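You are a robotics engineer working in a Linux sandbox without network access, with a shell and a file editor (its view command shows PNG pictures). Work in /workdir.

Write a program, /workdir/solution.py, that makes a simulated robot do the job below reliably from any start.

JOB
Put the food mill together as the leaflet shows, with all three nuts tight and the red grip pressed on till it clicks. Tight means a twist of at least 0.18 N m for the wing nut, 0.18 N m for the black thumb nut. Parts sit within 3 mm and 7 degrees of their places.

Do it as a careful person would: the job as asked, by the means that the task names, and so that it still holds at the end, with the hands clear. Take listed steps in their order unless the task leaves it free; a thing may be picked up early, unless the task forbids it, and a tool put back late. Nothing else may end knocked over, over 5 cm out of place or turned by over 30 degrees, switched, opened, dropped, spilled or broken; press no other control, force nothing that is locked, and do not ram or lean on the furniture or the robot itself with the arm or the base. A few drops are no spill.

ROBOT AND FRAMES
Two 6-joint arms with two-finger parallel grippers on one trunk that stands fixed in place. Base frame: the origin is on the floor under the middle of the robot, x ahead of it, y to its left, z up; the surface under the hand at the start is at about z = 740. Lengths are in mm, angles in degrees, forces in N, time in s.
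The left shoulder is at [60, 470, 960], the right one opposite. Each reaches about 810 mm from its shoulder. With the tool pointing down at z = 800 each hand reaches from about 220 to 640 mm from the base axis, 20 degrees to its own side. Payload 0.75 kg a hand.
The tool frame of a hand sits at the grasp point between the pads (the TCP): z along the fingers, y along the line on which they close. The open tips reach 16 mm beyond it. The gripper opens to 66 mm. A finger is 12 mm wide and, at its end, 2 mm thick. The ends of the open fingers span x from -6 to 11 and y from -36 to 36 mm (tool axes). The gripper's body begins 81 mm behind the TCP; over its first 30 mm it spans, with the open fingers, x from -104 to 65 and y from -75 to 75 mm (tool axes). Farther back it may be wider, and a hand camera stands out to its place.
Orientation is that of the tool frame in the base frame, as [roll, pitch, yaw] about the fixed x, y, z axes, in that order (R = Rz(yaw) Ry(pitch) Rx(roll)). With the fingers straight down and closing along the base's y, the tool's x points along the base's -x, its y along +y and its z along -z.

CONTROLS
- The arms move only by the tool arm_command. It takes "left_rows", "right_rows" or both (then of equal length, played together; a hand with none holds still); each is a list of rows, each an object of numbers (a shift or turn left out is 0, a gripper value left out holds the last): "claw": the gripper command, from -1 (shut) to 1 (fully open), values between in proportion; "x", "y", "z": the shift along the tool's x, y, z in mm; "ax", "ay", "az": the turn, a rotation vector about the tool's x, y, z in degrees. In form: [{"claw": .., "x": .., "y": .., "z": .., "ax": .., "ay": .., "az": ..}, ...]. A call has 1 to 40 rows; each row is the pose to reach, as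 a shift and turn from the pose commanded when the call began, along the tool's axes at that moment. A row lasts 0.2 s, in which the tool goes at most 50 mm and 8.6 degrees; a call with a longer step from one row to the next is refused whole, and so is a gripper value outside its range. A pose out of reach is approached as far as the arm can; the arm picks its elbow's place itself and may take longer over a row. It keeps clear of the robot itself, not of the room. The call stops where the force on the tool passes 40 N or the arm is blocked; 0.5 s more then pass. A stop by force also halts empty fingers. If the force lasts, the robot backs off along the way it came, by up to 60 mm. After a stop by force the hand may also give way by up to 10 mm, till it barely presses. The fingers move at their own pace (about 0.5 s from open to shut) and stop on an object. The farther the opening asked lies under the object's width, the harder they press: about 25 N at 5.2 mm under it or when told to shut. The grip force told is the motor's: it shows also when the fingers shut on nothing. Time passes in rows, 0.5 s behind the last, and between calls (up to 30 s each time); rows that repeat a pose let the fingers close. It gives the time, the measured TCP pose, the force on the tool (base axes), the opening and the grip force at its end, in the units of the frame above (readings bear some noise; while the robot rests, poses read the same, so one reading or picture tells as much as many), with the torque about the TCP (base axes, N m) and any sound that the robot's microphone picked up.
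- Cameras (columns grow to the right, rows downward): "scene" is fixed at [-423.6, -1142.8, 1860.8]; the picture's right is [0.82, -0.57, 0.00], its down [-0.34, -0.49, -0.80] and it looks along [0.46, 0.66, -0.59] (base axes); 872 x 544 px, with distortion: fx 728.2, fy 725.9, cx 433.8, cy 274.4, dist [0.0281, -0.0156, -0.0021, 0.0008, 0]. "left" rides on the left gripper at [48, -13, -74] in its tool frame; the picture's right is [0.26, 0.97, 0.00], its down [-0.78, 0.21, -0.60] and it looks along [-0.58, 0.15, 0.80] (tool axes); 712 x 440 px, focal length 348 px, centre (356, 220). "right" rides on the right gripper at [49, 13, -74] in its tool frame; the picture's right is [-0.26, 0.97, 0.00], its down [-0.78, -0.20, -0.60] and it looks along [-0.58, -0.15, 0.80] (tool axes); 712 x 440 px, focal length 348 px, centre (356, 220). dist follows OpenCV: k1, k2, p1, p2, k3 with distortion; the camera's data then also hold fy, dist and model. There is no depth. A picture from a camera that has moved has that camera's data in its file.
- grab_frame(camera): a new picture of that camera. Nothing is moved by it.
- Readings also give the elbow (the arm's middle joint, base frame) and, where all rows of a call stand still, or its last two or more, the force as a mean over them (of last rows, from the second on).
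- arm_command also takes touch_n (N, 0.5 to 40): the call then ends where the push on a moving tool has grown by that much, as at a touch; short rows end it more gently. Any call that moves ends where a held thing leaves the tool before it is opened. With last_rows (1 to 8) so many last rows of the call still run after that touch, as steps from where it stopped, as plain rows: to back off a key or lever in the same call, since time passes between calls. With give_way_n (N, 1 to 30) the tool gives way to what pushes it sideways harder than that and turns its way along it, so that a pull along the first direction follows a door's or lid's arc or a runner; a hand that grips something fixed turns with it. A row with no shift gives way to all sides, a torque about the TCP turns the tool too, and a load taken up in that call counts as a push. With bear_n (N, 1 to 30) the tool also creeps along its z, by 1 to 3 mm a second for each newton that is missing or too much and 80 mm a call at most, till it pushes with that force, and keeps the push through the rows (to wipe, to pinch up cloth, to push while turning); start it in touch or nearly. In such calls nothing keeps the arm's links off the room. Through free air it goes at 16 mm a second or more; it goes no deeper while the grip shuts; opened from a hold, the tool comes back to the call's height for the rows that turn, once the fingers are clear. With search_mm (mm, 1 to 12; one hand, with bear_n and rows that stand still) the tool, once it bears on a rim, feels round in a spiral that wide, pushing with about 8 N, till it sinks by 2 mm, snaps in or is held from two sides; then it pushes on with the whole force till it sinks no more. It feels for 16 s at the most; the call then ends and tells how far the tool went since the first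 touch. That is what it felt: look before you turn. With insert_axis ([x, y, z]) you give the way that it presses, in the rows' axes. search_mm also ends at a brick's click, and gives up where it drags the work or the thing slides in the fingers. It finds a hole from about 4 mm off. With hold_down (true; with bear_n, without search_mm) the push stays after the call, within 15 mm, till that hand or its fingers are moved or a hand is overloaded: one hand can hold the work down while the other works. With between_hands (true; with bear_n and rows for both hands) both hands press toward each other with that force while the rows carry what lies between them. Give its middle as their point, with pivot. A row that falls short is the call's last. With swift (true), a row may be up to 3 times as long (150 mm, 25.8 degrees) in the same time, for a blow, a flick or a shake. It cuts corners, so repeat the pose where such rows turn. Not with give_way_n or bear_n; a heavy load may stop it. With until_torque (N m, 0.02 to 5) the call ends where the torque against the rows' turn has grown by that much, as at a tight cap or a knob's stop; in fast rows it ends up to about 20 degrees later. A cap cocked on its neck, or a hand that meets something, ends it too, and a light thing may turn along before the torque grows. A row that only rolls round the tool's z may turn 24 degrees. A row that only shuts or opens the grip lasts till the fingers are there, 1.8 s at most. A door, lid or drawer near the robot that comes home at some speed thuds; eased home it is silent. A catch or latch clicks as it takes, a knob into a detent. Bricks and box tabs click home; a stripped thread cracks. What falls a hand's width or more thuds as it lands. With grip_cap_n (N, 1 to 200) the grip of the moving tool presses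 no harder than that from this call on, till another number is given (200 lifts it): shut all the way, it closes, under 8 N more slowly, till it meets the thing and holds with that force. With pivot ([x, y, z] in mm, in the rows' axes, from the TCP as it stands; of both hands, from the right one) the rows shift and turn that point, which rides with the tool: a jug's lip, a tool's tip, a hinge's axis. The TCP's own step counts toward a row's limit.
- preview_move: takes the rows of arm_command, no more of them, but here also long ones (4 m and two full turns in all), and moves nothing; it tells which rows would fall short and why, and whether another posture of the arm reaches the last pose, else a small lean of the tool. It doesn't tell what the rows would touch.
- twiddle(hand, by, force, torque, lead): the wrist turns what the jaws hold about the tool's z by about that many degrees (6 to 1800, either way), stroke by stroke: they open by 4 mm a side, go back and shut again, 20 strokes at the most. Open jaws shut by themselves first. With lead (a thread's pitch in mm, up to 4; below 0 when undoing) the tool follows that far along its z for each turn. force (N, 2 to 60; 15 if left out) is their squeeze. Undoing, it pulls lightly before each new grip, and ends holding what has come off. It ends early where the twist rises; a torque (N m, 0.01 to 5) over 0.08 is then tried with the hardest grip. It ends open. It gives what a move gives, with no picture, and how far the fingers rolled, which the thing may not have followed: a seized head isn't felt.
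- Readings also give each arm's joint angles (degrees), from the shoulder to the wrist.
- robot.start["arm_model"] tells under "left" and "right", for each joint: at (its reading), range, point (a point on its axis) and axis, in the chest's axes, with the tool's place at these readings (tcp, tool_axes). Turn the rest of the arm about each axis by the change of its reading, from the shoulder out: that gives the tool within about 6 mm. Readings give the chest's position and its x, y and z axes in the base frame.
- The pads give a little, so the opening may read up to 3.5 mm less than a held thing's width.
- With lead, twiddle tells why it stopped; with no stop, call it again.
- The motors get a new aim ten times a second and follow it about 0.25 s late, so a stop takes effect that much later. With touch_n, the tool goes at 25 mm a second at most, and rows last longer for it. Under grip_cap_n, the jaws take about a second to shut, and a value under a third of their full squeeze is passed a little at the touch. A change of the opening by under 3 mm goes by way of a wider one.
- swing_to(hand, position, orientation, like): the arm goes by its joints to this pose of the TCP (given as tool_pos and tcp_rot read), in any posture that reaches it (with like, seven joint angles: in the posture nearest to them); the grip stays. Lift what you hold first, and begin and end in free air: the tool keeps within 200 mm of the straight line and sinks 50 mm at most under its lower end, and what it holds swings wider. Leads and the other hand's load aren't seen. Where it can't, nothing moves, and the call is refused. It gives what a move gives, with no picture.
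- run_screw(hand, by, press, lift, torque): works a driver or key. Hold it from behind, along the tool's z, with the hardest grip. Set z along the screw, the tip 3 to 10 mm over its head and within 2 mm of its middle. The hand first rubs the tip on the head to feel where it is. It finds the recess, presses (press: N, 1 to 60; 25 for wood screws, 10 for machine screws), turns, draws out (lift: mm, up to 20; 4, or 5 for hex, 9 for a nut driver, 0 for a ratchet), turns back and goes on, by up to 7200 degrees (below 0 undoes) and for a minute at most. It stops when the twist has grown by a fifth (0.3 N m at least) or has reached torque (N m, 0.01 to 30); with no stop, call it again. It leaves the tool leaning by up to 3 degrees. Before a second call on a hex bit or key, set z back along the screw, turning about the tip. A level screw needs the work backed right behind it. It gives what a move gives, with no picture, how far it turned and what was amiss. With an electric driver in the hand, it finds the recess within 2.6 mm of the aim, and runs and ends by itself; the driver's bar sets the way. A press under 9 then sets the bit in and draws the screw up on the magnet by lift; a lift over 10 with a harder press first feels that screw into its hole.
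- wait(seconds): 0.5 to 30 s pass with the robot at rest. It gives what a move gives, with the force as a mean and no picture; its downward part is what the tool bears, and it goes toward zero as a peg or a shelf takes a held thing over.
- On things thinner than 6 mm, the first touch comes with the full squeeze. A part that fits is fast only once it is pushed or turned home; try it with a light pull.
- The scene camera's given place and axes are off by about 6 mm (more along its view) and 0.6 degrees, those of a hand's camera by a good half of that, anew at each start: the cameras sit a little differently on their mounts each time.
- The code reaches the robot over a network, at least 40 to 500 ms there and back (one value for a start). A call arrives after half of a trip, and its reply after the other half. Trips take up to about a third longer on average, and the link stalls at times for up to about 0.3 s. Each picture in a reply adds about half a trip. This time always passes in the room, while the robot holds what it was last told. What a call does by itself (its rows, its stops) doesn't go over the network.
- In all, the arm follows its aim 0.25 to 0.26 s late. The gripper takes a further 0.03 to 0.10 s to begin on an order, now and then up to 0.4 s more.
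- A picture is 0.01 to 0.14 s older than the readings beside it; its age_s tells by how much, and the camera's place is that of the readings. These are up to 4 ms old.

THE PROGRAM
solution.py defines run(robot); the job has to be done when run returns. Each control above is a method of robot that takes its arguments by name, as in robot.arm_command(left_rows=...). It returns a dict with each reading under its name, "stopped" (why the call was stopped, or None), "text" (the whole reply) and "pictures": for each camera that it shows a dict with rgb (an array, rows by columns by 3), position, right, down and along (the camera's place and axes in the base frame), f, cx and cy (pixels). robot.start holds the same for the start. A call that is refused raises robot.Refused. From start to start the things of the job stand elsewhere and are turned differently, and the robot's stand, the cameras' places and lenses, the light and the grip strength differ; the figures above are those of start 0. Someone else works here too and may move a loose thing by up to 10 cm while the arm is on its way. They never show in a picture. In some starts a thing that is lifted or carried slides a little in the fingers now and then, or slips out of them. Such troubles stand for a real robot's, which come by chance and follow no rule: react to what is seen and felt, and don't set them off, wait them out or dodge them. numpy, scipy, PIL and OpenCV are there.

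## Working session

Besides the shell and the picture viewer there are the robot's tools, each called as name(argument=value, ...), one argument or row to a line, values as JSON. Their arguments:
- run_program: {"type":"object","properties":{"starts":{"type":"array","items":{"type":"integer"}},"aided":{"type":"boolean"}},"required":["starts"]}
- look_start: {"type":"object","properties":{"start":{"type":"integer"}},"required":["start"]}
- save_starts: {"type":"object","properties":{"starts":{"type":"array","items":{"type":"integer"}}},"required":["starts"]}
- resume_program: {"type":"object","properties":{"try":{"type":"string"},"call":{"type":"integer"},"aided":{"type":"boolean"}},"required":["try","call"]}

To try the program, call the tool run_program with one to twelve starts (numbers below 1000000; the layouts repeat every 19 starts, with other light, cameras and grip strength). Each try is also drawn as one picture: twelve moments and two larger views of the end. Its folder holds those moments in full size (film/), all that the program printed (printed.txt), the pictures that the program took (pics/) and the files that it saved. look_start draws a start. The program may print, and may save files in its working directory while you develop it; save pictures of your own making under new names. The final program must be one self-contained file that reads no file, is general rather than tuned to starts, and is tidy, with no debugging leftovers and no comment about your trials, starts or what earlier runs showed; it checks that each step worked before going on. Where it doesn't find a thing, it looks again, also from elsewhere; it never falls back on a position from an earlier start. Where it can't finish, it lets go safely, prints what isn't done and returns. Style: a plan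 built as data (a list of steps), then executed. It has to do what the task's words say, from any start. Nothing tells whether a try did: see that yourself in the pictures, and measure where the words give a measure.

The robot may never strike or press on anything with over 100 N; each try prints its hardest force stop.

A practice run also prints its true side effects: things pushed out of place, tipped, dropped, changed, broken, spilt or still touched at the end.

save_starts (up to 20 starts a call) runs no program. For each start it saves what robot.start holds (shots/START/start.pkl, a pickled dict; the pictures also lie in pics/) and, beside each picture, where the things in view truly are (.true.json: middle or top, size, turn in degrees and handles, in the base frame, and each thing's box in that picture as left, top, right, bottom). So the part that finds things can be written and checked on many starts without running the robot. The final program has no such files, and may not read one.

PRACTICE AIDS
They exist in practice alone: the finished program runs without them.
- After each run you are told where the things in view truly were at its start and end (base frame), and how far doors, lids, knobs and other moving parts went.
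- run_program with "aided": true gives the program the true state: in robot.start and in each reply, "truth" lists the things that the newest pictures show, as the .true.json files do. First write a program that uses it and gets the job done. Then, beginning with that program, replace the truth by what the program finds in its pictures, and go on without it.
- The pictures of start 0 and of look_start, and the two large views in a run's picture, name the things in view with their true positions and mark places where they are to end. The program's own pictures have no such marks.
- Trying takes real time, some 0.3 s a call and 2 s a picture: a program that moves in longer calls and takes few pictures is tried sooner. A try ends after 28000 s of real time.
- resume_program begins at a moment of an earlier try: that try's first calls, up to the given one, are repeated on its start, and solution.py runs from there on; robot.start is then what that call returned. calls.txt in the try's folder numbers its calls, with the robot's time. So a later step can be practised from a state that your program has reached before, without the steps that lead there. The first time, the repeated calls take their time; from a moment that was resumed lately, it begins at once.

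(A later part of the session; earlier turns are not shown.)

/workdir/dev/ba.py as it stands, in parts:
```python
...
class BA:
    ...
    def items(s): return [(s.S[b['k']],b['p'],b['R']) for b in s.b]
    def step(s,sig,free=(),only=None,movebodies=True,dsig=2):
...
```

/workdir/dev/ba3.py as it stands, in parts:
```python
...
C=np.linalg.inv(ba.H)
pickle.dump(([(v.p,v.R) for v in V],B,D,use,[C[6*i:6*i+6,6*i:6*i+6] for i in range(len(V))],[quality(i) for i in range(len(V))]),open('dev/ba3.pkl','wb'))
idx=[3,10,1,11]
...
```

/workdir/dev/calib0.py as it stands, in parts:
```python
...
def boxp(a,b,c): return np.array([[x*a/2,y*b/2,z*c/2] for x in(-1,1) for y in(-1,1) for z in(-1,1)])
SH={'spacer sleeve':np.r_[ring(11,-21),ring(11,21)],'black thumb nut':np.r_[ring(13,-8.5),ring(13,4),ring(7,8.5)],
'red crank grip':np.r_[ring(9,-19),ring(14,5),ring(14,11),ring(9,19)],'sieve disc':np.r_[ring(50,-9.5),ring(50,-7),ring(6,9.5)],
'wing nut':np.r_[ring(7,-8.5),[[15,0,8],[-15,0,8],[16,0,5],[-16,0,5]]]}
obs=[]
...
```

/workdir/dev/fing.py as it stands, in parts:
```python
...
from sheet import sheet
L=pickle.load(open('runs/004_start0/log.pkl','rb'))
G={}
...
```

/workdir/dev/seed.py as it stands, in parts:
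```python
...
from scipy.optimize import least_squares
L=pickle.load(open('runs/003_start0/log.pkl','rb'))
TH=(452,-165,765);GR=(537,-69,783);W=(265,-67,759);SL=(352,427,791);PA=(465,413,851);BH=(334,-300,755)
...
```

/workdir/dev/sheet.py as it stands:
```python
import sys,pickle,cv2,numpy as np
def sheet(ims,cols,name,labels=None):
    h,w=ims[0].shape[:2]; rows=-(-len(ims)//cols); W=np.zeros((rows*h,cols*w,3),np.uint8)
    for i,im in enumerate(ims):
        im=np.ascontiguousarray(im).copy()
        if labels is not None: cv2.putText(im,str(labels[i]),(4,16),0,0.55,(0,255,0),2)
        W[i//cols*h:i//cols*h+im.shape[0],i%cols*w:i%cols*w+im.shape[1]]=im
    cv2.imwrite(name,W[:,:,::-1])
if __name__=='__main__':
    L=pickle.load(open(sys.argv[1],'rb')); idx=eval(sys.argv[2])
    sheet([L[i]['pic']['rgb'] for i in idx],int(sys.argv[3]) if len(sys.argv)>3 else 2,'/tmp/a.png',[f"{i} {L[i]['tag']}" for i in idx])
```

View /tmp/a.png

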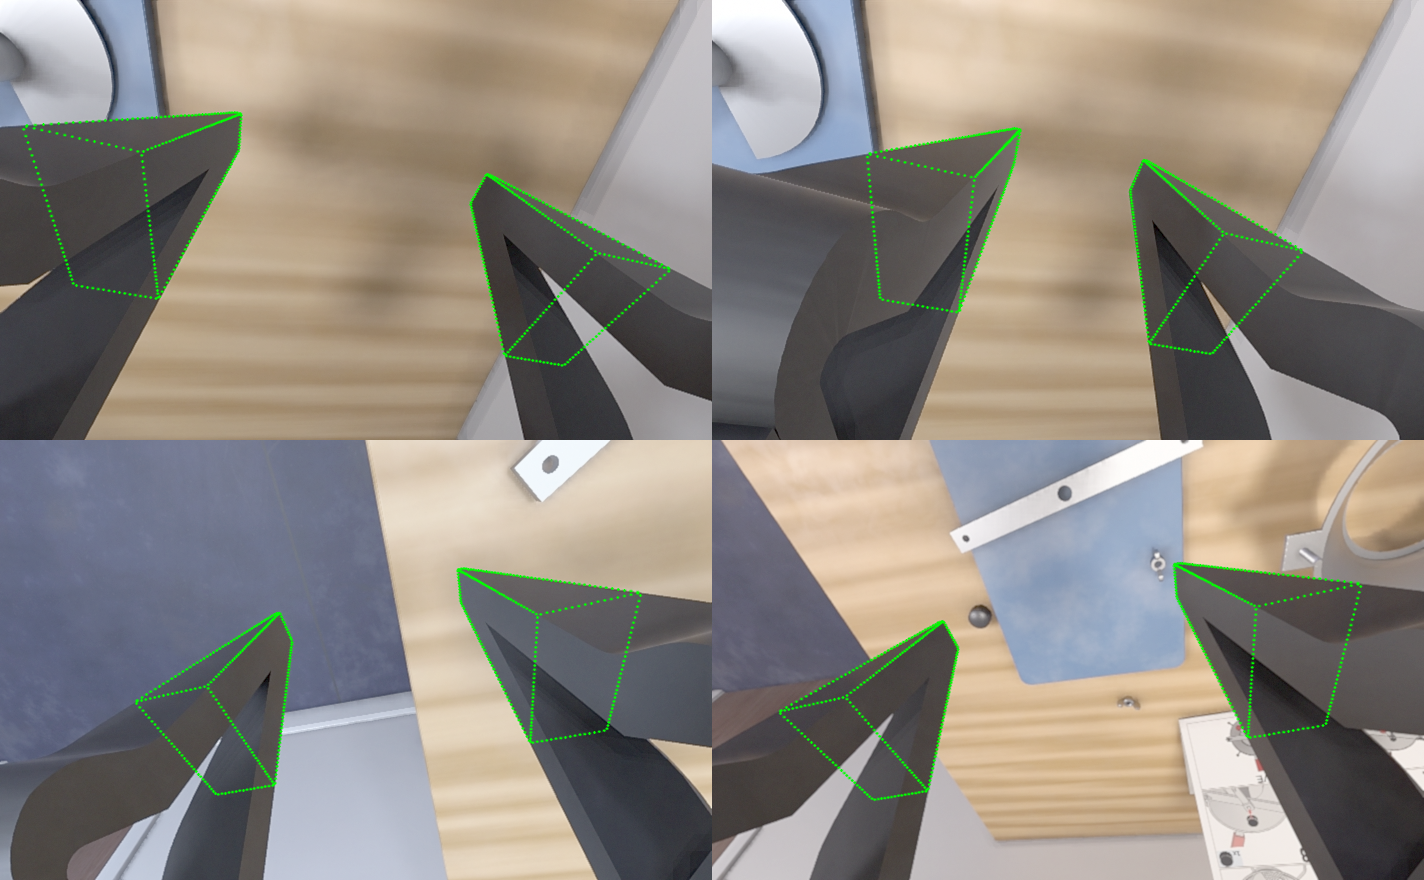

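```bash
cd /workdir; mkdir -p src; cat > src/a_geometry.py <<'EOF'
"""Puts the food mill together.

The parts are found by fitting their outlines to the pictures of the two hand cameras. The same
fits calibrate the arms, whose readings are some degrees off. PLAN, at the end, lists the steps.
"""
from collections import namedtuple
from dataclasses import dataclass

import cv2
import numpy as np
from scipy.spatial import ConvexHull
from scipy.spatial.transform import Rotation

TABLE_Z = 740.0
SIDES = {"left": 1, "right": -1}
X, Y, Z = np.eye(3)


class Trouble(Exception):
    """A step, or one attempt at it, did not work."""


# ---------------------------------------------------------------- poses (4 x 4 matrices; mm)

def unit(v):
    return v / np.maximum(np.linalg.norm(v, axis=-1, keepdims=True), 1e-12)


def rotation(vector):
    return cv2.Rodrigues(np.asarray(vector, float))[0]


def rotation_vector(matrix):
    return Rotation.from_matrix(matrix[:3, :3]).as_rotvec()


def frame(place=(0, 0, 0), axes=None):
    pose = np.eye(4)
    pose[:3, 3] = place
    if axes is not None:
        pose[:3, :3] = axes
    return pose


def shift(x=0.0, y=0.0, z=0.0):
    return frame((x, y, z))


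def turn(axis, degrees):
    return frame(axes=rotation(axis * np.radians(degrees)))


def inverse(pose):
    return frame(-pose[:3, :3].T @ pose[:3, 3], pose[:3, :3].T)


def apply(pose, points):
    return np.asarray(points, float) @ pose[:3, :3].T + pose[:3, 3]


def nudged(pose, step):
    """The pose shifted by step[:3] and turned about its own origin by step[3:] (outer axes)."""
    return frame(pose[:3, 3] + step[:3], rotation(step[3:]) @ pose[:3, :3])


def difference(pose, start):
    return np.r_[pose[:3, 3] - start[:3, 3], rotation_vector(pose[:3, :3] @ start[:3, :3].T)]


def lever(arm):
    """Carries a small shift and turn over to a point that lies `arm` farther on."""
    matrix = np.eye(6)
    matrix[:3, 3:] = np.cross(arm, np.eye(3))
    return matrix


def spread(mm, degrees):
    return np.r_[np.broadcast_to(mm, 3), np.radians(np.broadcast_to(degrees, 3))]


def angle_between(a, b):
    return np.degrees(np.arccos(np.clip(unit(a) @ unit(b), -1, 1)))


def tilt(pose):
    return angle_between(pose[:3, 2], Z)


def heading(vector):
    return np.degrees(np.arctan2(vector[1], vector[0]))


def wrapped(degrees, period=360):
    return (degrees + period / 2) % period - period / 2


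def levelled(pose):
    """The pose stood upright by the shortest turn."""
    axis = unit(np.cross(pose[:3, 2], Z) + 1e-9 * X)
    return nudged(pose, np.r_[0, 0, 0, axis * np.radians(tilt(pose))])


DOWN = turn(Y, 180)


def pointing(yaw, pitch=0.0):
    """Tool axes: fingers down, then leaning by pitch towards yaw, with the camera behind them."""
    return turn(Z, yaw) @ turn(Y, -pitch) @ DOWN


# ---------------------------------------------------------------- the arms' kinematics

ELBOW_OFFSET, UPPER_ARM, FOREARM, HAND = 59.55, 300.0, 300.0, 199.8
JOINT_RANGE = np.radians([[-170, 170], [-100, 67], [24, 172], [-170, 170], [12, 121], [-171, 171]])


def shoulder(side):
    return np.array([60.0, 470.0 * side, 960.0])


def forward(side, q):
    """The tool's pose, and a point on and the axis of each joint."""
    links = ((0, 0, 0), (0, 0, 0), (ELBOW_OFFSET, 0, UPPER_ARM), (0, 0, 0), (0, 0, FOREARM), (0, 0, 0))
    place, axes, points, directions = shoulder(side), np.eye(3), [], []
    for link, axis, angle in zip(links, (-side * Z, Y, Y, -side * Z, Y, -side * Z), q):
        place = place + axes @ link
        points.append(place)
        directions.append(axes @ axis)
        axes = axes @ rotation(axis * angle)
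    return frame(place + HAND * axes[:, 2], axes), np.array(points), np.array(directions)


def backward(side, tool):
    """Joint angles for a pose of the tool (elbow up), or for the nearest that the arm reaches."""
    wrist = tool[:3, 3] - HAND * tool[:3, 2] - shoulder(side)
    upper = np.hypot(ELBOW_OFFSET, UPPER_ARM)
    crook = np.arctan2(ELBOW_OFFSET, UPPER_ARM)
    bend = np.arccos(np.clip((wrist @ wrist - upper ** 2 - FOREARM ** 2) / (2 * upper * FOREARM), -1, 1))
    swing = np.arctan2(wrist[1], wrist[0])
    lean = (np.arctan2(np.hypot(*wrist[:2]), wrist[2])
            - np.arctan2(FOREARM * np.sin(bend), upper + FOREARM * np.cos(bend)))
    rest = (rotation(Z * swing) @ rotation(Y * (lean + bend))).T @ tool[:3, :3]
    return np.array([-side * swing, lean - crook, bend + crook, -side * np.arctan2(rest[1, 2], rest[0, 2]),
                     np.arccos(np.clip(rest[2, 2], -1, 1)), -side * np.arctan2(rest[2, 1], -rest[2, 0])])


def jacobian(place, points, directions):
    return np.vstack([np.cross(directions, place - points).T, directions.T])


def weight_torques(tool, points, directions):
    """Roughly what the arm's own weight asks of each joint (N m)."""
    masses = ((2, 0.8, (points[1] + points[2]) / 2), (3, 0.8, (points[2] + points[4]) / 2),
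              (6, 1.0, points[4] + 80 * tool[:3, 2]))
    return sum((np.arange(6) < upto) * -9.81e-3 * kg * jacobian(at, points, directions)[2] for upto, kg, at in masses)


EOF
cat > src/b_shapes.py <<'EOF'
# ---------------------------------------------------------------- shapes

def ring(radius, z, count=32, at=(0, 0)):
    angles = (np.arange(count) + 0.5) * 2 * np.pi / count
    radius *= 1 + np.pi ** 2 / (3 * count ** 2)
    return np.c_[at[0] + radius * np.cos(angles), at[1] + radius * np.sin(angles), np.full(count, float(z))]


def lathe(*profile, count=24, at=(0, 0)):
    return np.vstack([ring(radius, z, count, at) for radius, z in profile])


def prism(corners, low, high):
    return np.array([(x, y, z) for z in (low, high) for x, y in corners], float)


def block(x0, x1, y0, y1, z0, z1):
    return prism([(x0, y0), (x1, y0), (x1, y1), (x0, y1)], z0, z1)


def arc(x, y, radius, start, end, count):
    return [(x + radius * np.cos(a), y + radius * np.sin(a)) for a in np.radians(np.linspace(start, end, count))]


def rod(start, end, radius):
    start, end = np.array(start, float), np.array(end, float)
    across = np.linalg.svd([end - start])[2][1:]
    rim = ring(radius, 0, 8)[:, :2] @ across
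    return np.vstack([start + rim, end + rim])


def closed(points):
    return np.vstack([points, points[:1]])


Solid = namedtuple("Solid", "corners planes middle radius")


class Shape:
    """Convex solids, with points along their edges and along lines on their upper faces.

    `masses` hide and collide like the solids but have no edges worth fitting.
    """

    def __init__(self, solids=(), lines=(), masses=(), spacing=1.5):
        self.solids, edges = [], []
        for number, corners in enumerate([*solids, *masses]):
            hull = ConvexHull(corners)
            planes, middle = hull.equations, corners.mean(0)
            distinct = np.unique(planes.round(4) + 0.0, axis=0, return_index=True)[1]
            self.solids.append(Solid(corners, planes[distinct], middle, np.linalg.norm(corners - middle, axis=1).max()))
            for face, neighbours in enumerate(hull.neighbors):
                for corner, other in enumerate(neighbours):
                    if other > face and planes[face, :3] @ planes[other, :3] < 0.9999:
                        ends = corners[np.delete(hull.simplices[face], corner)]
                        edges.append([*ends.ravel(), *planes[face, :3], *planes[other, :3], number < len(solids)])
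        edges += [[*a, *b, *Z, *Z, 2] for line in lines for a, b in zip(line[:-1], line[1:])]
        edges = np.array(edges, float)
        counts = np.ceil(np.linalg.norm(edges[:, 3:6] - edges[:, :3], axis=1) / spacing).astype(int)
        rows = np.repeat(edges, counts, axis=0)
        steps = (rows[:, 3:6] - rows[:, :3]) / np.repeat(counts, counts)[:, None]
        points = rows[:, :3] + steps * (np.concatenate([np.arange(n) for n in counts]) + 0.5)[:, None]
        self.cloud = points[np.unique(np.round(points / (2 * spacing)), axis=0, return_index=True)[1]]
        self.corners = np.vstack([solid.corners for solid in self.solids])
        self.middle = (self.corners.min(0) + self.corners.max(0)) / 2
        self.radius = np.linalg.norm(self.corners - self.middle, axis=1).max()
        drawn = rows[:, 12] > 0
        self.points, self.steps, self.faces = points[drawn], steps[drawn], (rows[drawn, 6:9], rows[drawn, 9:12])
        self.sharp = ((self.faces[0] * self.faces[1]).sum(1) < 0.8) | (rows[drawn, 12] == 2)

    def hides(self, points, eye, margin):
        """Which of the points the shape, grown by margin, hides from the eye."""
        rays = eye - points
        lengths = (rays * rays).sum(1)
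        hidden = np.zeros(len(points), bool)

        def passing(middle, radius):
            along = np.clip(((middle - points) * rays).sum(1) / lengths, 0, 1)
            return np.linalg.norm(points + along[:, None] * rays - middle, axis=1) < radius + max(margin, 0)

        if not passing(self.middle, self.radius).any():
            return hidden
        for solid in self.solids:
            near = np.flatnonzero(~hidden & passing(solid.middle, solid.radius))
            if len(near):
                slope = rays[near] @ solid.planes[:, :3].T + 1e-9
                cut = (margin - points[near] @ solid.planes[:, :3].T - solid.planes[:, 3]) / slope
                hidden[near] = np.where(slope < 0, cut, 0).max(1).clip(0) < np.where(slope > 0, cut, 1).min(1).clip(None, 1)
        return hidden

    def visible(self, eye):
        """The edge points that show from the eye."""
        front, back = (((eye - self.points) * face).sum(1) > 0 for face in self.faces)
        shown = np.flatnonzero((front != back) | (front & self.sharp))
        return shown[~self.hides(self.points[shown], eye, -0.25)]

    def gap(self, points, most):
        """How near the points come to the shape; `most` if they stay farther off."""
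        points = points[np.linalg.norm(points - self.middle, axis=1) < self.radius + most]
        for solid in self.solids if len(points) else ():
            near = points[np.linalg.norm(points - solid.middle, axis=1) < solid.radius + max(most, 0)]
            if len(near):
                most = min(most, (near @ solid.planes[:, :3].T + solid.planes[:, 3]).max(1).min())
        return most


LEDGE_Z, RIM_Z, STUD_Y, STUD_TOP = 44.0, 112.0, 106.0, 132.0
BOARD_TOP, CRANK_ARM = 9.0, 68.0


def hopper_shape():
    """Its origin is on the table under its axis; x runs along the handle."""
    solids, masses = [block(117, 173.5, -10.3, 10.3, 99, 110)], [block(95, 117, -7, 7, 102, 107)]
    for s in (-1, 1):
        solids += [block(-12.6, 12.6, s * 97.5, s * 118, 108.8, RIM_Z),
                   lathe((2.8, RIM_Z), (2.8, STUD_TOP - 0.8), (2.1, STUD_TOP), count=16, at=(0, s * STUD_Y))]
    for way in np.array([(1, 1), (1, -1), (-1, 1), (-1, -1)]):
        solids.append(lathe((6.7, 0), (6.7, 8.7), count=16, at=85 * way))
        masses += [rod((*way * 85, 9), (*way * 80, 58), 3), rod((*way * 80, 58), (*way * 58, 86), 3)]
    wall = ((94, RIM_Z - 0.5), (97.5, RIM_Z - 0.5), (52.3, 48), (55, 42))
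    masses += [np.array([(r * np.cos(a), r * np.sin(a), z) for a in np.radians([k, k + 15]) for r, z in wall])
               for k in range(0, 360, 15)]
    lines = [ring(98, RIM_Z, 128), ring(93.3, RIM_Z, 128), ring(51.3, LEDGE_Z, 64), ring(44.8, LEDGE_Z, 64)]
    return Shape(solids, [closed(line) for line in lines], masses, spacing=2.5)


def paddle_shape():
    rim = np.c_[arc(0, 0, 46.2, 0, 302, 49), np.linspace(1, 20.5, 49)]
    inner = rim * (0.27, 0.27, 1)
    blade = [np.vstack([piece - (0, 0, drop) for piece in (rim[k:k + 5], inner[k:k + 5]) for drop in (0.7, 2.2)])
             for k in range(0, 48, 4)]
    return Shape([lathe((12, 0), (12, 22.3)), lathe((5.8, 22.3), (5.8, 77)), block(-3.9, 3.9, -3.9, 3.9, 77, 90),
                  lathe((2.8, 90), (2.8, 101.2), (2, 102), count=16)], [np.vstack([inner[0], rim, inner[-1]])], blade)


def wing_nut_shape():
    wing = ((7.4, 0.8), (14.9, 7.2), (16, 9.6), (15.2, 16.3), (9.2, 16.8), (5.1, 8.8))
    wings = [np.array([(s * x, y, z) for x, z in wing for y in (-1.85, 1.85)]) for s in (-1, 1)]
    return Shape([lathe((6.8, 0), (7, 8.3))] + wings, [closed(ring(3.3, 8.3, 16))], spacing=1)


def leaflet_shape():
    """Its origin is the middle of its lower edge; it leans back along x."""
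    sheet = apply(turn(Y, 26), block(0, 2, -210, 210, 0, 295))
    return Shape([sheet], masses=[np.vstack([sheet * (1, 0.7, 0.95) + (2, 0, 0), block(8, 193, -147, 147, 0, 2)])], spacing=8)


def finger_shape(side):
    """One finger of a shut hand, in the tool frame."""
    def section(z, x0, x1, y0, y1):
        return [(x, side * y, z) for x in (x0, x1) for y in (y0, y1)]

    tip, middle = section(16, -2.5, 7.6, 0.4, 1.4), section(-16, -13.5, 14, 2.2, 14.8)
    knee, root = section(-36, -20.4, 18, 3.2, 23), section(-62, -27, 27, 3, 27)
    return Shape([np.array(tip + middle)], masses=[np.array(middle + knee), np.array(knee + root + section(-48, -27, 27, 3, 27))],
                 spacing=1.5)


SHAPES = {
    "board": Shape([prism(arc(91.5, 141.5, 13.5, 0, 90, 5) + arc(-91.5, 141.5, 13.5, 90, 180, 5)
                          + arc(-91.5, -141.5, 13.5, 180, 270, 5) + arc(91.5, -141.5, 13.5, 270, 360, 5), 0, BOARD_TOP)],
                   spacing=5),
    "leaflet": leaflet_shape(),
    "hopper": hopper_shape(),
    "disc": Shape([lathe((50.1, 0), (50.1, 3.2), count=64), lathe((6.9, 3.2), (6.9, 18.2), (5.9, 19.2))]),
    "paddle": paddle_shape(),
    "sleeve": Shape([lathe((10.8, 0), (10.8, 42), count=32)], [closed(ring(6.5, 42))]),
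    "bar": Shape([block(-118.2, 118.2, -11.1, 11.1, 0, 7.8)],
                 [closed(ring(6.5, 7.8))] + [closed(ring(3.5, 7.8, 16, (x, 0))) for x in (-STUD_Y, STUD_Y)]),
    "wing nut": wing_nut_shape(),
    "crank": Shape([block(-9.9, 9.9, -9.9, 9.9, 0, 14.2), prism([(9.9, 7.8), (9.9, -7.8)] + arc(69, 0, 7.8, -90, 90, 9), 0, 8.3),
                    lathe((3.85, 8.3), (3.85, 23.4), (2.9, 24.4), count=16, at=(CRANK_ARM, 0))],
                   [closed(block(-4.35, 4.35, -4.35, 4.35, 0, 14.2)[4:])]),
    "thumb nut": Shape([lathe((12.9, 0), (12.2, 14.5), (8.6, 16.9), count=32)]),
    "grip": Shape([lathe((9.5, 0), (9.5, 16.8)), lathe((9.5, 16.8), (13.3, 23.6), (13.6, 31), (8.9, 38.2), count=32)]),
}
FINGERS = {side: finger_shape(side) for side in (-1, 1)}
PALM = Shape(masses=[block(-27, 27, -76, 76, -125, -81), block(-27, 27, -40, 40, -200, -125), block(-105, -27, -26, 26, -165, -81),
                     block(27, 66, -26, 26, -110, -62)], spacing=5)


def fingers(tool, opening):
    return [(FINGERS[side], tool @ shift(y=side * opening / 2)) for side in (-1, 1)]


EOF
cat > src/c_vision.py <<'EOF'
# ---------------------------------------------------------------- pictures

Outline = namedtuple("Outline", "points pixels normals lengths")


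def sampled(image, pixels):
    pixels = pixels.astype(np.float32)
    return cv2.remap(image, pixels[..., 0], pixels[..., 1], cv2.INTER_LINEAR, borderMode=cv2.BORDER_REPLICATE)


def grown(mask, pixels):
    kernel = cv2.getStructuringElement(cv2.MORPH_ELLIPSE, (2 * abs(pixels) + 1,) * 2)
    return (cv2.dilate if pixels > 0 else cv2.erode)(mask.astype(np.uint8), kernel) > 0


class View:
    """A picture of a hand camera, with the arm's readings at that moment."""

    def __init__(self, picture, arm):
        self.rgb, self.arm, self.joints, self.opening = picture["rgb"], arm, arm.joints(), arm.opening
        self.focal, self.centre = picture["f"], np.array([picture["cx"], picture["cy"]]) - 0.5
        if "dist" in picture:
            old, new = (np.array([[self.focal, 0, self.centre[0]], [0, fy, self.centre[1]], Z])
                        for fy in (picture.get("fy", self.focal), self.focal))
            self.rgb = cv2.undistort(self.rgb, old, np.array(picture["dist"], float), None, new)
        light = np.log(cv2.GaussianBlur(self.rgb.astype(np.float32), (0, 0), 0.6) + 25)
        colours = np.dstack([light.mean(2), light[..., 0] - light[..., 2], light[..., ::2].mean(2) - light[..., 1]])
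        self.slopes = [cv2.Sobel(colours, -1, *order, scale=1 / 8) for order in ((1, 0), (0, 1))]
        self.slack = np.zeros(6)
        self.edge_maps = {}
        self.place()

    def place(self):
        """Takes over the arm's newest calibration."""
        self.tool = nudged(self.arm.tool_at(self.joints), self.slack)
        self.camera = self.tool @ self.arm.mount()
        self.eye = self.camera[:3, 3]
        self.masked = grown(self.silhouette(fingers(self.tool, self.opening)), 5)

    def project(self, points):
        local = (points - self.eye) @ self.camera[:3, :3]
        return local[..., :2] / np.maximum(local[..., 2:], 2) * self.focal + self.centre

    def on_plane(self, pixels, z):
        """Where the rays through these pixels meet the level plane at z."""
        flat = (np.asarray(pixels, float) - self.centre) / self.focal
        rays = flat @ self.camera[:3, :2].T + self.camera[:3, 2]
        return self.eye + rays * (z - self.eye[2]) / np.minimum(rays[..., 2:], -1e-3)

    def silhouette(self, things):
        mask = np.zeros(self.rgb.shape[:2], np.uint8)
        for shape, pose in things:
            for solid in shape.solids:
                pixels = self.project(apply(pose, solid.corners)).clip(-8000, 8000)
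                cv2.fillConvexPoly(mask, cv2.convexHull(np.rint(pixels * 4).astype(np.int32)), 1, shift=2)
        return mask > 0

    def shows(self, points, past_fingers=True):
        pixels = np.rint(self.project(points)).astype(int)
        shown = ((pixels > 2) & (pixels < np.array(self.rgb.shape[1::-1]) - 3)).all(-1)
        shown &= (points - self.eye) @ self.camera[:3, 2] > 15
        if past_fingers:
            shown[shown] = ~self.masked[pixels[shown][:, 1], pixels[shown][:, 0]]
        return shown

    def outline(self, shape, pose, others=(), in_hand=False):
        """The edges of a shape that this picture should show."""
        index = shape.visible(apply(inverse(pose), self.eye))
        index = index[self.shows(apply(pose, shape.points[index]), not in_hand)]
        points = apply(pose, shape.points[index])
        for other, place in others:
            if len(index):
                back = inverse(place)
                free = ~other.hides(apply(back, points), apply(back, self.eye), 0.5)
                index, points = index[free], points[free]
        pixels = self.project(points)
        along = self.project(points + shape.steps[index] @ pose[:3, :3].T) - pixels
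        return Outline(points, pixels, unit(along)[:, ::-1] * (1, -1), np.linalg.norm(along, axis=1))

    def seek(self, outline, reach):
        """For each outline point: how far along its normal the best edge lies, and how clear that is."""
        steps = np.arange(-1, 1.001, 1 / np.ceil(5 * min(reach, 10) + 2)) * (2.5 * reach + 1)
        normals = outline.normals[:, None]
        dx, dy = (sampled(slope, outline.pixels[:, None] + steps[:, None] * normals) for slope in self.slopes)
        across = np.linalg.norm(dx * normals[..., :1] + dy * normals[..., 1:], axis=-1)
        lengthwise = np.linalg.norm(dx * normals[..., 1:] - dy * normals[..., :1], axis=-1)
        strength = np.maximum(across - lengthwise, 0)[:, 1:-1] ** 2
        across = cv2.GaussianBlur(across, (5, 1), 0.9)
        before, here, after = across[:, :-2], across[:, 1:-1], across[:, 2:]
        clear = ((here >= before) & (here > after)) * strength / (strength + (0.025 + 0.005 * reach) ** 2)
        best = (clear * np.exp(-steps[1:-1] ** 2 / (2 * reach ** 2))).argmax(1)
        at = np.arange(len(best)), best
        fine = (before[at] - after[at]) / np.minimum(before[at] - 2 * here[at] + after[at], -1e-9) / 2
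        return steps[best + 1] + fine.clip(-1, 1) * (steps[1] - steps[0]), clear[at]

    def measure(self, outline, origin, reach):
        """Normal equations for a small move of the outline about origin, with its length and matched length."""
        if len(outline.points) < 3:
            return np.zeros((6, 6)), np.zeros(6), np.zeros(2)
        miss, clear = self.seek(outline, reach)
        weight = clear * np.minimum(outline.lengths, 6) / (3 * reach ** 2) / (1 + (miss / (0.6 * reach)) ** 2) ** 2
        local = (outline.points - self.eye) @ self.camera[:3, :3]
        slope = np.c_[outline.normals, -(outline.normals * local[:, :2]).sum(1) / local[:, 2]]
        slope = slope * self.focal / local[:, 2:] @ self.camera[:3, :3].T
        slope = np.hstack([slope, np.cross(outline.points - origin, slope)])
        matched = outline.lengths @ (clear * np.exp(-(miss / 1.2) ** 4))
        return slope.T @ (slope * weight[:, None]), slope.T @ (weight * miss), np.array([outline.lengths.sum(), matched])

    def edge_map(self, blur):
        """Edge strength by direction, spread by some pixels: for trying many poses quickly."""
        if blur not in self.edge_maps:
            dx, dy = self.slopes
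            maps = []
            for angle in np.arange(8) * np.pi / 8:
                c, s = np.float32([np.cos(angle), np.sin(angle)])
                strength = np.maximum(np.linalg.norm(dx * c + dy * s, axis=2) - 1.3 * np.linalg.norm(dx * s - dy * c, axis=2), 0) ** 2
                strength = cv2.dilate(strength / (strength + 0.04 ** 2) * ~self.masked, np.ones((blur | 1,) * 2, np.uint8))
                maps.append(np.uint8(255 * cv2.GaussianBlur(strength, (0, 0), blur / 2.5)))
            self.edge_maps[blur] = np.array(maps)
        return self.edge_maps[blur]

    def support(self, outline, shifts, blur):
        """For each shift of the outline: how long it shows, and how much of that lies on edges."""
        every = slice(None, None, len(outline.points) // 150 + 1)
        points = outline.points[every] + shifts[:, None]
        bins = np.rint(np.arctan2(outline.normals[every, 1], outline.normals[every, 0]) / (np.pi / 8)).astype(int) % 8
        pixels = np.rint(self.project(points)).astype(int).clip(0, np.array(self.rgb.shape[1::-1]) - 1)
        lengths = self.shows(points) * outline.lengths[every] * every.step
        return np.c_[lengths.sum(1), (self.edge_map(blur)[bins, pixels[..., 1], pixels[..., 0]] * lengths).sum(1) / 255]


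def share(tally):
    """The part of an outline that was found; little is made of a short one."""
    return tally[..., 1] / (tally[..., 0] + 30)


def align(views, shape, pose, doubt, reaches, others=()):
    """Fits one shape to the pictures, starting from pose and held to it by doubt."""
    start, tally = pose, np.zeros(2)
    for reach in reaches:
        normal = np.diag(doubt ** -2.0)
        pull, tally = -normal @ difference(pose, start), np.zeros(2)
        for view in views:
            matrix, vector, counts = view.measure(view.outline(shape, pose, others), pose[:3, 3], reach)
            normal, pull, tally = normal + matrix, pull + vector, tally + counts
        pose = nudged(pose, np.linalg.solve(normal, pull))
    return pose, tally


def grid(half, step, heights=(0,)):
    line = np.arange(-(half // step), half // step + 1) * step
    return np.array([(x, y, z) for x in line for y in line for z in heights], float)


def scan(views, shape, poses, shifts, blur, keep, others=()):
    """The most promising of these poses, each at its best shift."""
    found = []
    for pose in poses:
        scores = share(sum(view.support(view.outline(shape, pose, others, in_hand=True), shifts, blur) for view in views))
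        found.append((scores.max(), frame(shifts[scores.argmax()]) @ pose))
    return [pose for _, pose in sorted(found, key=lambda entry: -entry[0])[:keep]]


# ---------------------------------------------------------------- what is known of the arms and the things

@dataclass(eq=False)
class Thing:
    name: str
    kind: str
    slot: slice
    pose: np.ndarray = None      # in the base frame; in the tool frame while held; None while not found
    arm: object = None           # the arm that holds it
    fitted: bool = False

    @property
    def shape(self):
        return SHAPES[self.kind]

    def placed(self):
        return self.arm.tool() @ self.pose if self.arm else self.pose


ARM_DOUBT = np.r_[np.radians([2, 1.5, 1.5, 4, 4, 2]), np.radians([0, 0.08, 0.15, 0.2, 0.2, 0]) + 1e-6,
                  spread(12, 0.12), spread(3, 0.35)]
VIEW_DOUBT = spread(0.3, 0.07)


class World:
    """One Kalman filter over both arms' errors and the poses of all things."""

    def __init__(self, arms, kinds):
        self.arms, first = arms, len(ARM_DOUBT) * len(arms)
        for number, arm in enumerate(arms):
            arm.slot = slice(number * len(ARM_DOUBT), (number + 1) * len(ARM_DOUBT))
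        self.things = {name: Thing(name, kind, slice(first + 6 * number, first + 6 * number + 6))
                       for number, (name, kind) in enumerate(kinds.items())}
        self.covariance = np.diag(np.r_[np.tile(ARM_DOUBT, len(arms)), np.ones(6 * len(kinds))] ** 2)

    def __getitem__(self, name):
        return self.things[name]

    def known(self, but=()):
        return [thing for thing in self.things.values() if thing.pose is not None and thing not in but]

    def scenery(self, but=()):
        return [(thing.shape, thing.placed()) for thing in self.known(but)]

    def put(self, thing, pose, doubt, arm=None):
        """Forgets what was known of a thing and takes it to be at pose."""
        thing.pose, thing.arm = pose, arm
        self.covariance[thing.slot] = self.covariance[:, thing.slot] = 0
        self.covariance[thing.slot, thing.slot] = np.diag(doubt ** 2)

    def loosen(self, thing, doubt):
        self.covariance[thing.slot, thing.slot] += np.diag(doubt ** 2)

    def sensitivity(self, view, thing, origin, size):
        """How the state moves a thing (None: the view's own fingers) as the camera sees it."""
        def mover(arm, joints):
            tool = view.tool if arm is view.arm else arm.tool()
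            rows = np.zeros((6, size))
            rows[:, arm.slot] = lever(origin - tool[:3, 3]) @ arm.tool_slopes(joints)
            return rows

        rows = np.zeros((6, size))
        mount = slice(view.arm.slot.stop - 6, view.arm.slot.stop)
        rows[:, mount] = -lever(origin - view.eye) @ np.kron(np.eye(2), view.tool[:3, :3])
        if thing is not None:
            rows[:, thing.slot] = np.kron(np.eye(2), thing.arm.tool()[:3, :3]) if thing.arm else np.eye(6)
            if thing.arm is not view.arm:
                rows -= mover(view.arm, view.joints)
                if thing.arm:
                    rows += mover(thing.arm, thing.arm.joints())
        return rows

    def update(self, views, things, reaches=(3, 2, 1.5, 1.2), seeds=(), own_fingers=False, least=0.0):
        """Refines all from the edges of these things in these views; returns how well each was matched.

        seeds: (view, thing, pose) says where a thing seems to lie in a view, to start from there.
        If a thing is matched by less than `least`, nothing is learnt.
        """
        states = len(self.covariance)
        size = states + 6 * len(views)
        prior = np.diag(np.r_[np.zeros(states), np.tile(VIEW_DOUBT, len(views)) ** -2.0])
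        prior[:states, :states] = np.linalg.inv(self.covariance)
        errors, poses = [arm.errors for arm in self.arms], {thing: thing.pose for thing in self.known()}
        change, normal, tallies = np.zeros(size), prior, {}

        def take(change):
            for arm, old in zip(self.arms, errors):
                arm.errors = old + change[arm.slot]
            for thing, old in poses.items():
                thing.pose = nudged(old, change[thing.slot])
            for number, view in enumerate(views):
                view.slack = change[states + 6 * number:][:6]
                view.place()

        def slopes(view, thing, origin):
            rows = self.sensitivity(view, thing, origin, size)
            if thing is not None and thing.arm is not view.arm:
                first = states + 6 * views.index(view)
                rows[:, first:first + 6] = -lever(origin - view.tool[:3, 3])
            return rows

        def seen_at(view, thing):
            return view.tool @ thing.pose if thing.arm is view.arm else thing.placed()

        sightings = [(view, thing, inverse(view.camera) @ pose) for view, thing, pose in seeds]
        take(change)
        for reach in (None,) * (3 if seeds else 0) + tuple(reaches):
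            normal, pull, tallies = prior.copy(), -prior @ change, {thing: np.zeros(2) for thing in things}
            terms = []
            for view, thing, relative in sightings if reach is None else ():
                pose, matrix = seen_at(view, thing), np.diag(spread(0.5, 0.2) ** -2.0)
                terms.append((slopes(view, thing, pose[:3, 3]), matrix, matrix @ difference(view.camera @ relative, pose)))
            for view in views if reach else ():
                hand = fingers(view.tool, view.opening)
                others = [pair for arm in self.arms if arm is not view.arm for pair in arm.bulk()]
                targets = [(None, *finger, [hand[1 - n]]) for n, finger in enumerate(hand) if own_fingers]
                targets += [(thing, thing.shape, seen_at(view, thing),
                             self.scenery([thing]) + others + hand * (thing.arm is view.arm)) for thing in things]
                for thing, shape, pose, cover in targets:
                    outline = view.outline(shape, pose, cover, thing is None or thing.arm is view.arm)
                    if thing is None:
                        outline = Outline(*(part[apply(inverse(pose), outline.points)[:, 2] > -15] for part in outline))
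                    middle = apply(pose, shape.middle)
                    matrix, vector, counts = view.measure(outline, middle, reach)
                    blur = np.linalg.inv(np.eye(6) + matrix * np.r_[[0.12] * 3, [0.15 / shape.radius] * 3] ** 2)
                    terms.append((lever(middle - pose[:3, 3]) @ slopes(view, thing, pose[:3, 3]), blur @ matrix, blur @ vector))
                    if thing is not None:
                        tallies[thing] += counts
            for rows, matrix, vector in terms:
                normal += rows.T @ matrix @ rows
                pull += rows.T @ vector
            change = change + np.linalg.solve(normal, pull)
            take(change)
        if any(share(tally) < least for tally in tallies.values()):
            take(np.zeros(size))
        else:
            covariance = np.linalg.inv(normal)[:states, :states]
            self.covariance = (covariance + covariance.T) / 2
        return {thing: share(tally) for thing, tally in tallies.items()}


EOF
cat > src/d_arm.py <<'EOF'
# ---------------------------------------------------------------- one arm

FULL_OPENING = 66.0


class Arm:
    """An arm as it truly stands: its readings, put right by the errors that the World has learnt.

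    errors: the joints' offsets and their sag, the stand's shift and turn, the camera's shift and turn.
    """

    def __init__(self, link, name):
        self.link, self.name, self.side = link, name, SIDES[name]
        self.errors = np.zeros(len(ARM_DOUBT))
        self.slot = None
        self.aim = self.read_pose()
        camera = link.reading["pictures"][name]
        axes = Rotation.from_matrix(np.array([camera["right"], camera["down"], camera["along"]]).T).as_matrix()
        self.given_mount = inverse(self.aim) @ frame(camera["position"], axes)

    def read(self, what):
        return np.array(self.link.reading[f"{self.name}_{what}"], float)

    @property
    def opening(self):
        return float(self.read("opening"))

    def read_pose(self):
        return frame(self.read("tool_pos"), Rotation.from_euler("xyz", self.read("tcp_rot"), degrees=True).as_matrix())

    def joints(self):
        return backward(self.side, self.read_pose())

    def stand(self):
        return frame(shoulder(self.side) + self.errors[12:15], rotation(self.errors[15:18])) @ frame(-shoulder(self.side))

    def bent(self, joints):
        return self.errors[:6] + self.errors[6:12] * weight_torques(*forward(self.side, joints))

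    def tool_at(self, joints):
        return self.stand() @ forward(self.side, joints + self.bent(joints))[0]

    def tool(self):
        return self.tool_at(self.joints())

    def tool_slopes(self, joints):
        tool, points, directions = forward(self.side, joints + self.bent(joints))
        slopes = jacobian(tool[:3, 3], points, directions)
        return np.hstack([slopes, slopes * weight_torques(tool, points, directions),
                          lever(tool[:3, 3] - shoulder(self.side)), np.zeros((6, 6))])

    def mount(self):
        return nudged(self.given_mount, self.errors[18:])

    def bulk(self):
        tool = self.tool()
        return fingers(tool, self.opening) + [(PALM, tool)]

    def joints_for(self, tool):
        """The readings at which the tool truly has this pose."""
        true = backward(self.side, inverse(self.stand()) @ tool)
        return true - self.bent(true - self.errors[:6])


EOF
cat > dev/load.py <<'EOF'
import glob,sys
sys.path.insert(0,'/workdir/dev')
SRC=''.join(open(f).read() for f in sorted(glob.glob('/workdir/src/*.py')))
open('/tmp/mill.py','w').write(SRC); sys.path.insert(0,'/tmp')
from mill import *
import pickle
from sheet import sheet
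np.set_printoptions(precision=2,suppress=True,linewidth=170)
def draw(v,items,scale=1,crop=None,gamma=1,others=(),in_hand=False,cloud=False):
    im=cv2.resize((255*(v.rgb/255.)**gamma).astype(np.uint8),None,fx=scale,fy=scale,interpolation=cv2.INTER_CUBIC)
    for i,(sh,p) in enumerate(items):
        u=v.project(apply(p,sh.cloud)) if cloud else v.outline(sh,p,items[:i]+items[i+1:]+list(others),in_hand).pixels
        for x,y in ((u+.5)*scale-.5).clip(-50,5000): cv2.circle(im,(int(x*4),int(y*4)),2,(0,255,0),-1,cv2.LINE_AA,2)
    return im if crop is None else im[crop[1]*scale:crop[3]*scale,crop[0]*scale:crop[2]*scale]
def eul(T): return Rotation.from_matrix(T[:3,:3]).as_euler('xyz',degrees=True)
EOF
cat > dev/t1.py <<'EOF'
from load import *
import time
L=pickle.load(open('runs/003_start0/log.pkl','rb')); L2=pickle.load(open('runs/004_start0/log.pkl','rb'))
P,B,D,use,C,Q=pickle.load(open('dev/ba3.pkl','rb'))
class Link: reading=pickle.load(open('shots/0/start.pkl','rb'))
link=Link(); arms={h:Arm(link,h) for h in SIDES}
names={'board':'board','hopper':'hopper','wing':'wing nut','thumb':'thumb nut'}
W=World(list(arms.values()),{f"{b['k']}{j}":names.get(b['k'],b['k']) for j,b in enumerate(B)})
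for t,b in zip(W.things.values(),B): W.put(t,frame(b['p'],b['R']),b['sig']+spread(.1,.02))
def view(l): link.reading=l['read']; return View(l['pic'],arms[l['cam']])
t0=time.time()
for l in L2[3:6]+L2[9:12]:
    v=view(l); W.update([v],[],(12,12,8,6,4,3,2,1.5,1.2) if l['tag']=='f65.9' else (2,1.5,1.2),own_fingers=True); print(v.arm.errors[18:21])
print(time.time()-t0)
first=[23,25,1,48,50,45]
for i in first+[i for i in use if i not in first]:
    v=view(L[i]); k=use.index(i); cam=frame(*P[k]); seeds=[]
    e=difference(v.camera,cam); e[3:]=np.degrees(e[3:])
    if i in first: t=W['hopper2']; seeds=[(v,t,v.camera@inverse(cam)@t.pose)]
    th=[t for t in W.known() if len(v.outline(t.shape,v.camera@inverse(cam)@t.pose).points)>20]
    s=W.update([v],th,seeds=seeds,own_fingers=True)
    print(i,'pred err',e,np.array(list(s.values())))
print(time.time()-t0)
for a in arms.values(): e=a.errors; print(np.degrees(e[:12]),e[12:15],np.degrees(e[15:18]),e[18:21],np.degrees(e[21:]))
pickle.dump(({h:a.errors for h,a in arms.items()},W.covariance[:48,:48],{n:t.pose for n,t in W.things.items()}),open('dev/cal0.pkl','wb'))
ims=[]
for i in (15,17,19):
    v=view(L2[i]); ims.append(draw(v,arms['left'].bulk(),2,(220,110,576,330+110),.6,cloud=True)[:440*2][::1])
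for i in (4,6,13):
    v=view(L2[i]); im=draw(v,fingers(v.tool,v.opening),1,None,.55,in_hand=True); im[v.masked&~grown(v.masked,-1)]=255,0,0; ims.append(im)
sheet([cv2.resize(x,(475,440)) for x in ims],3,'/tmp/a.png')
EOF
python3 dev/t1.py | awk 'NR<22 || NR>55'
```

```text
[-4.41 -1.44  5.6 ]
[-4.51 -1.39  5.52]
[-4.56 -1.41  5.47]
[-0.65 -4.37  1.34]
[-0.73 -4.45  1.27]
[-0.8  -4.47  1.21]
0.42354440689086914
23 pred err [10.46  5.57 10.02 -4.15  5.95  4.22] [0.95 0.83 0.83 0.75 0.79]
25 pred err [-2.13  1.04 -0.2  -0.36 -0.21 -0.05] [0.79 0.74 0.84 0.69 0.68]
1 pred err [-1.79 -1.43  1.62  0.17 -0.22  0.15] [0.81 0.55 0.78 0.66 0.78 0.4  0.53 0.64 0.69]
48 pred err [ 2.11  0.99 -0.43  0.26  0.82 -1.41] [0.93 0.69 0.7  0.83 0.62 0.65 0.68]
50 pred err [-0.37 -0.5   0.54  0.34  0.06  0.02] [0.95 0.7  0.6  0.85 0.49 0.59 0.68 0.58]
45 pred err [ 0.68  2.55  0.46 -0.39 -0.15  0.06] [0.82 0.84 0.72 0.49 0.76 0.71]
0 pred err [ 0.88 -0.47  0.25  0.02  0.09  0.05] [0.77 0.77 0.79 0.54 0.43 0.6  0.68]
2 pred err [-1.84 -0.83  0.19  0.2  -0.28  0.1 ] [0.73 0.5  0.84 0.65 0.76 0.51 0.   0.65]
3 pred err [ 0.35 -0.18  0.56 -0.04 -0.1  -0.07] [0.72 0.75 0.7  0.36 0.63 0.61]
4 pred err [ 5.02 -7.39 -4.14  1.35 -0.14  1.13] [0.59 0.48 0.73 0.71 0.38 0.79 0.54]
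5 pred err [ 0.35  1.08 -0.14 -0.2   0.13 -0.  ] [0.74 0.6  0.71 0.68]
6 pred err [-0.15 -4.75  1.81  1.99  0.02  0.44] [0.79 0.48 0.7  0.32 0.   0.35 0.   0.  ]
7 pred err [ 0.26  0.25 -0.16 -0.02 -0.07 -0.  ] [0.7  0.7  0.58]
8 pred err [-0.06 -0.6  -0.16  0.09 -0.1  -0.05] [0.8  0.89 0.76 0.39 0.34 0.56]
47 pred err [-0.19 -0.04 -0.14  0.02  0.05  0.03] [0.68 0.57 0.75 0.67 0.82 0.71]
49 pred err [ 0.2   0.64  0.02  0.01 -0.09 -0.05] [0.93 0.   0.64 0.94 0.78 0.68 0.67]
10.884707689285278
[ 1.92  0.03  0.24 -6.17 -3.92 -1.58  0.    0.02 -0.04 -0.17 -0.12  0.  ] [-13.    -4.79  -1.27] [ 0.04 -0.32 -0.01] [-4.39 -1.83  5.64] [0.08 0.3  0.  ]
[ 0.31 -0.13 -0.05 -0.98  0.3  -0.95  0.    0.02 -0.07 -0.04  0.01 -0.  ] [-1.29 -0.38 -0.74] [0.   0.02 0.  ] [-0.41 -4.5   1.23] [-0.17  0.09  0.1 ]
```

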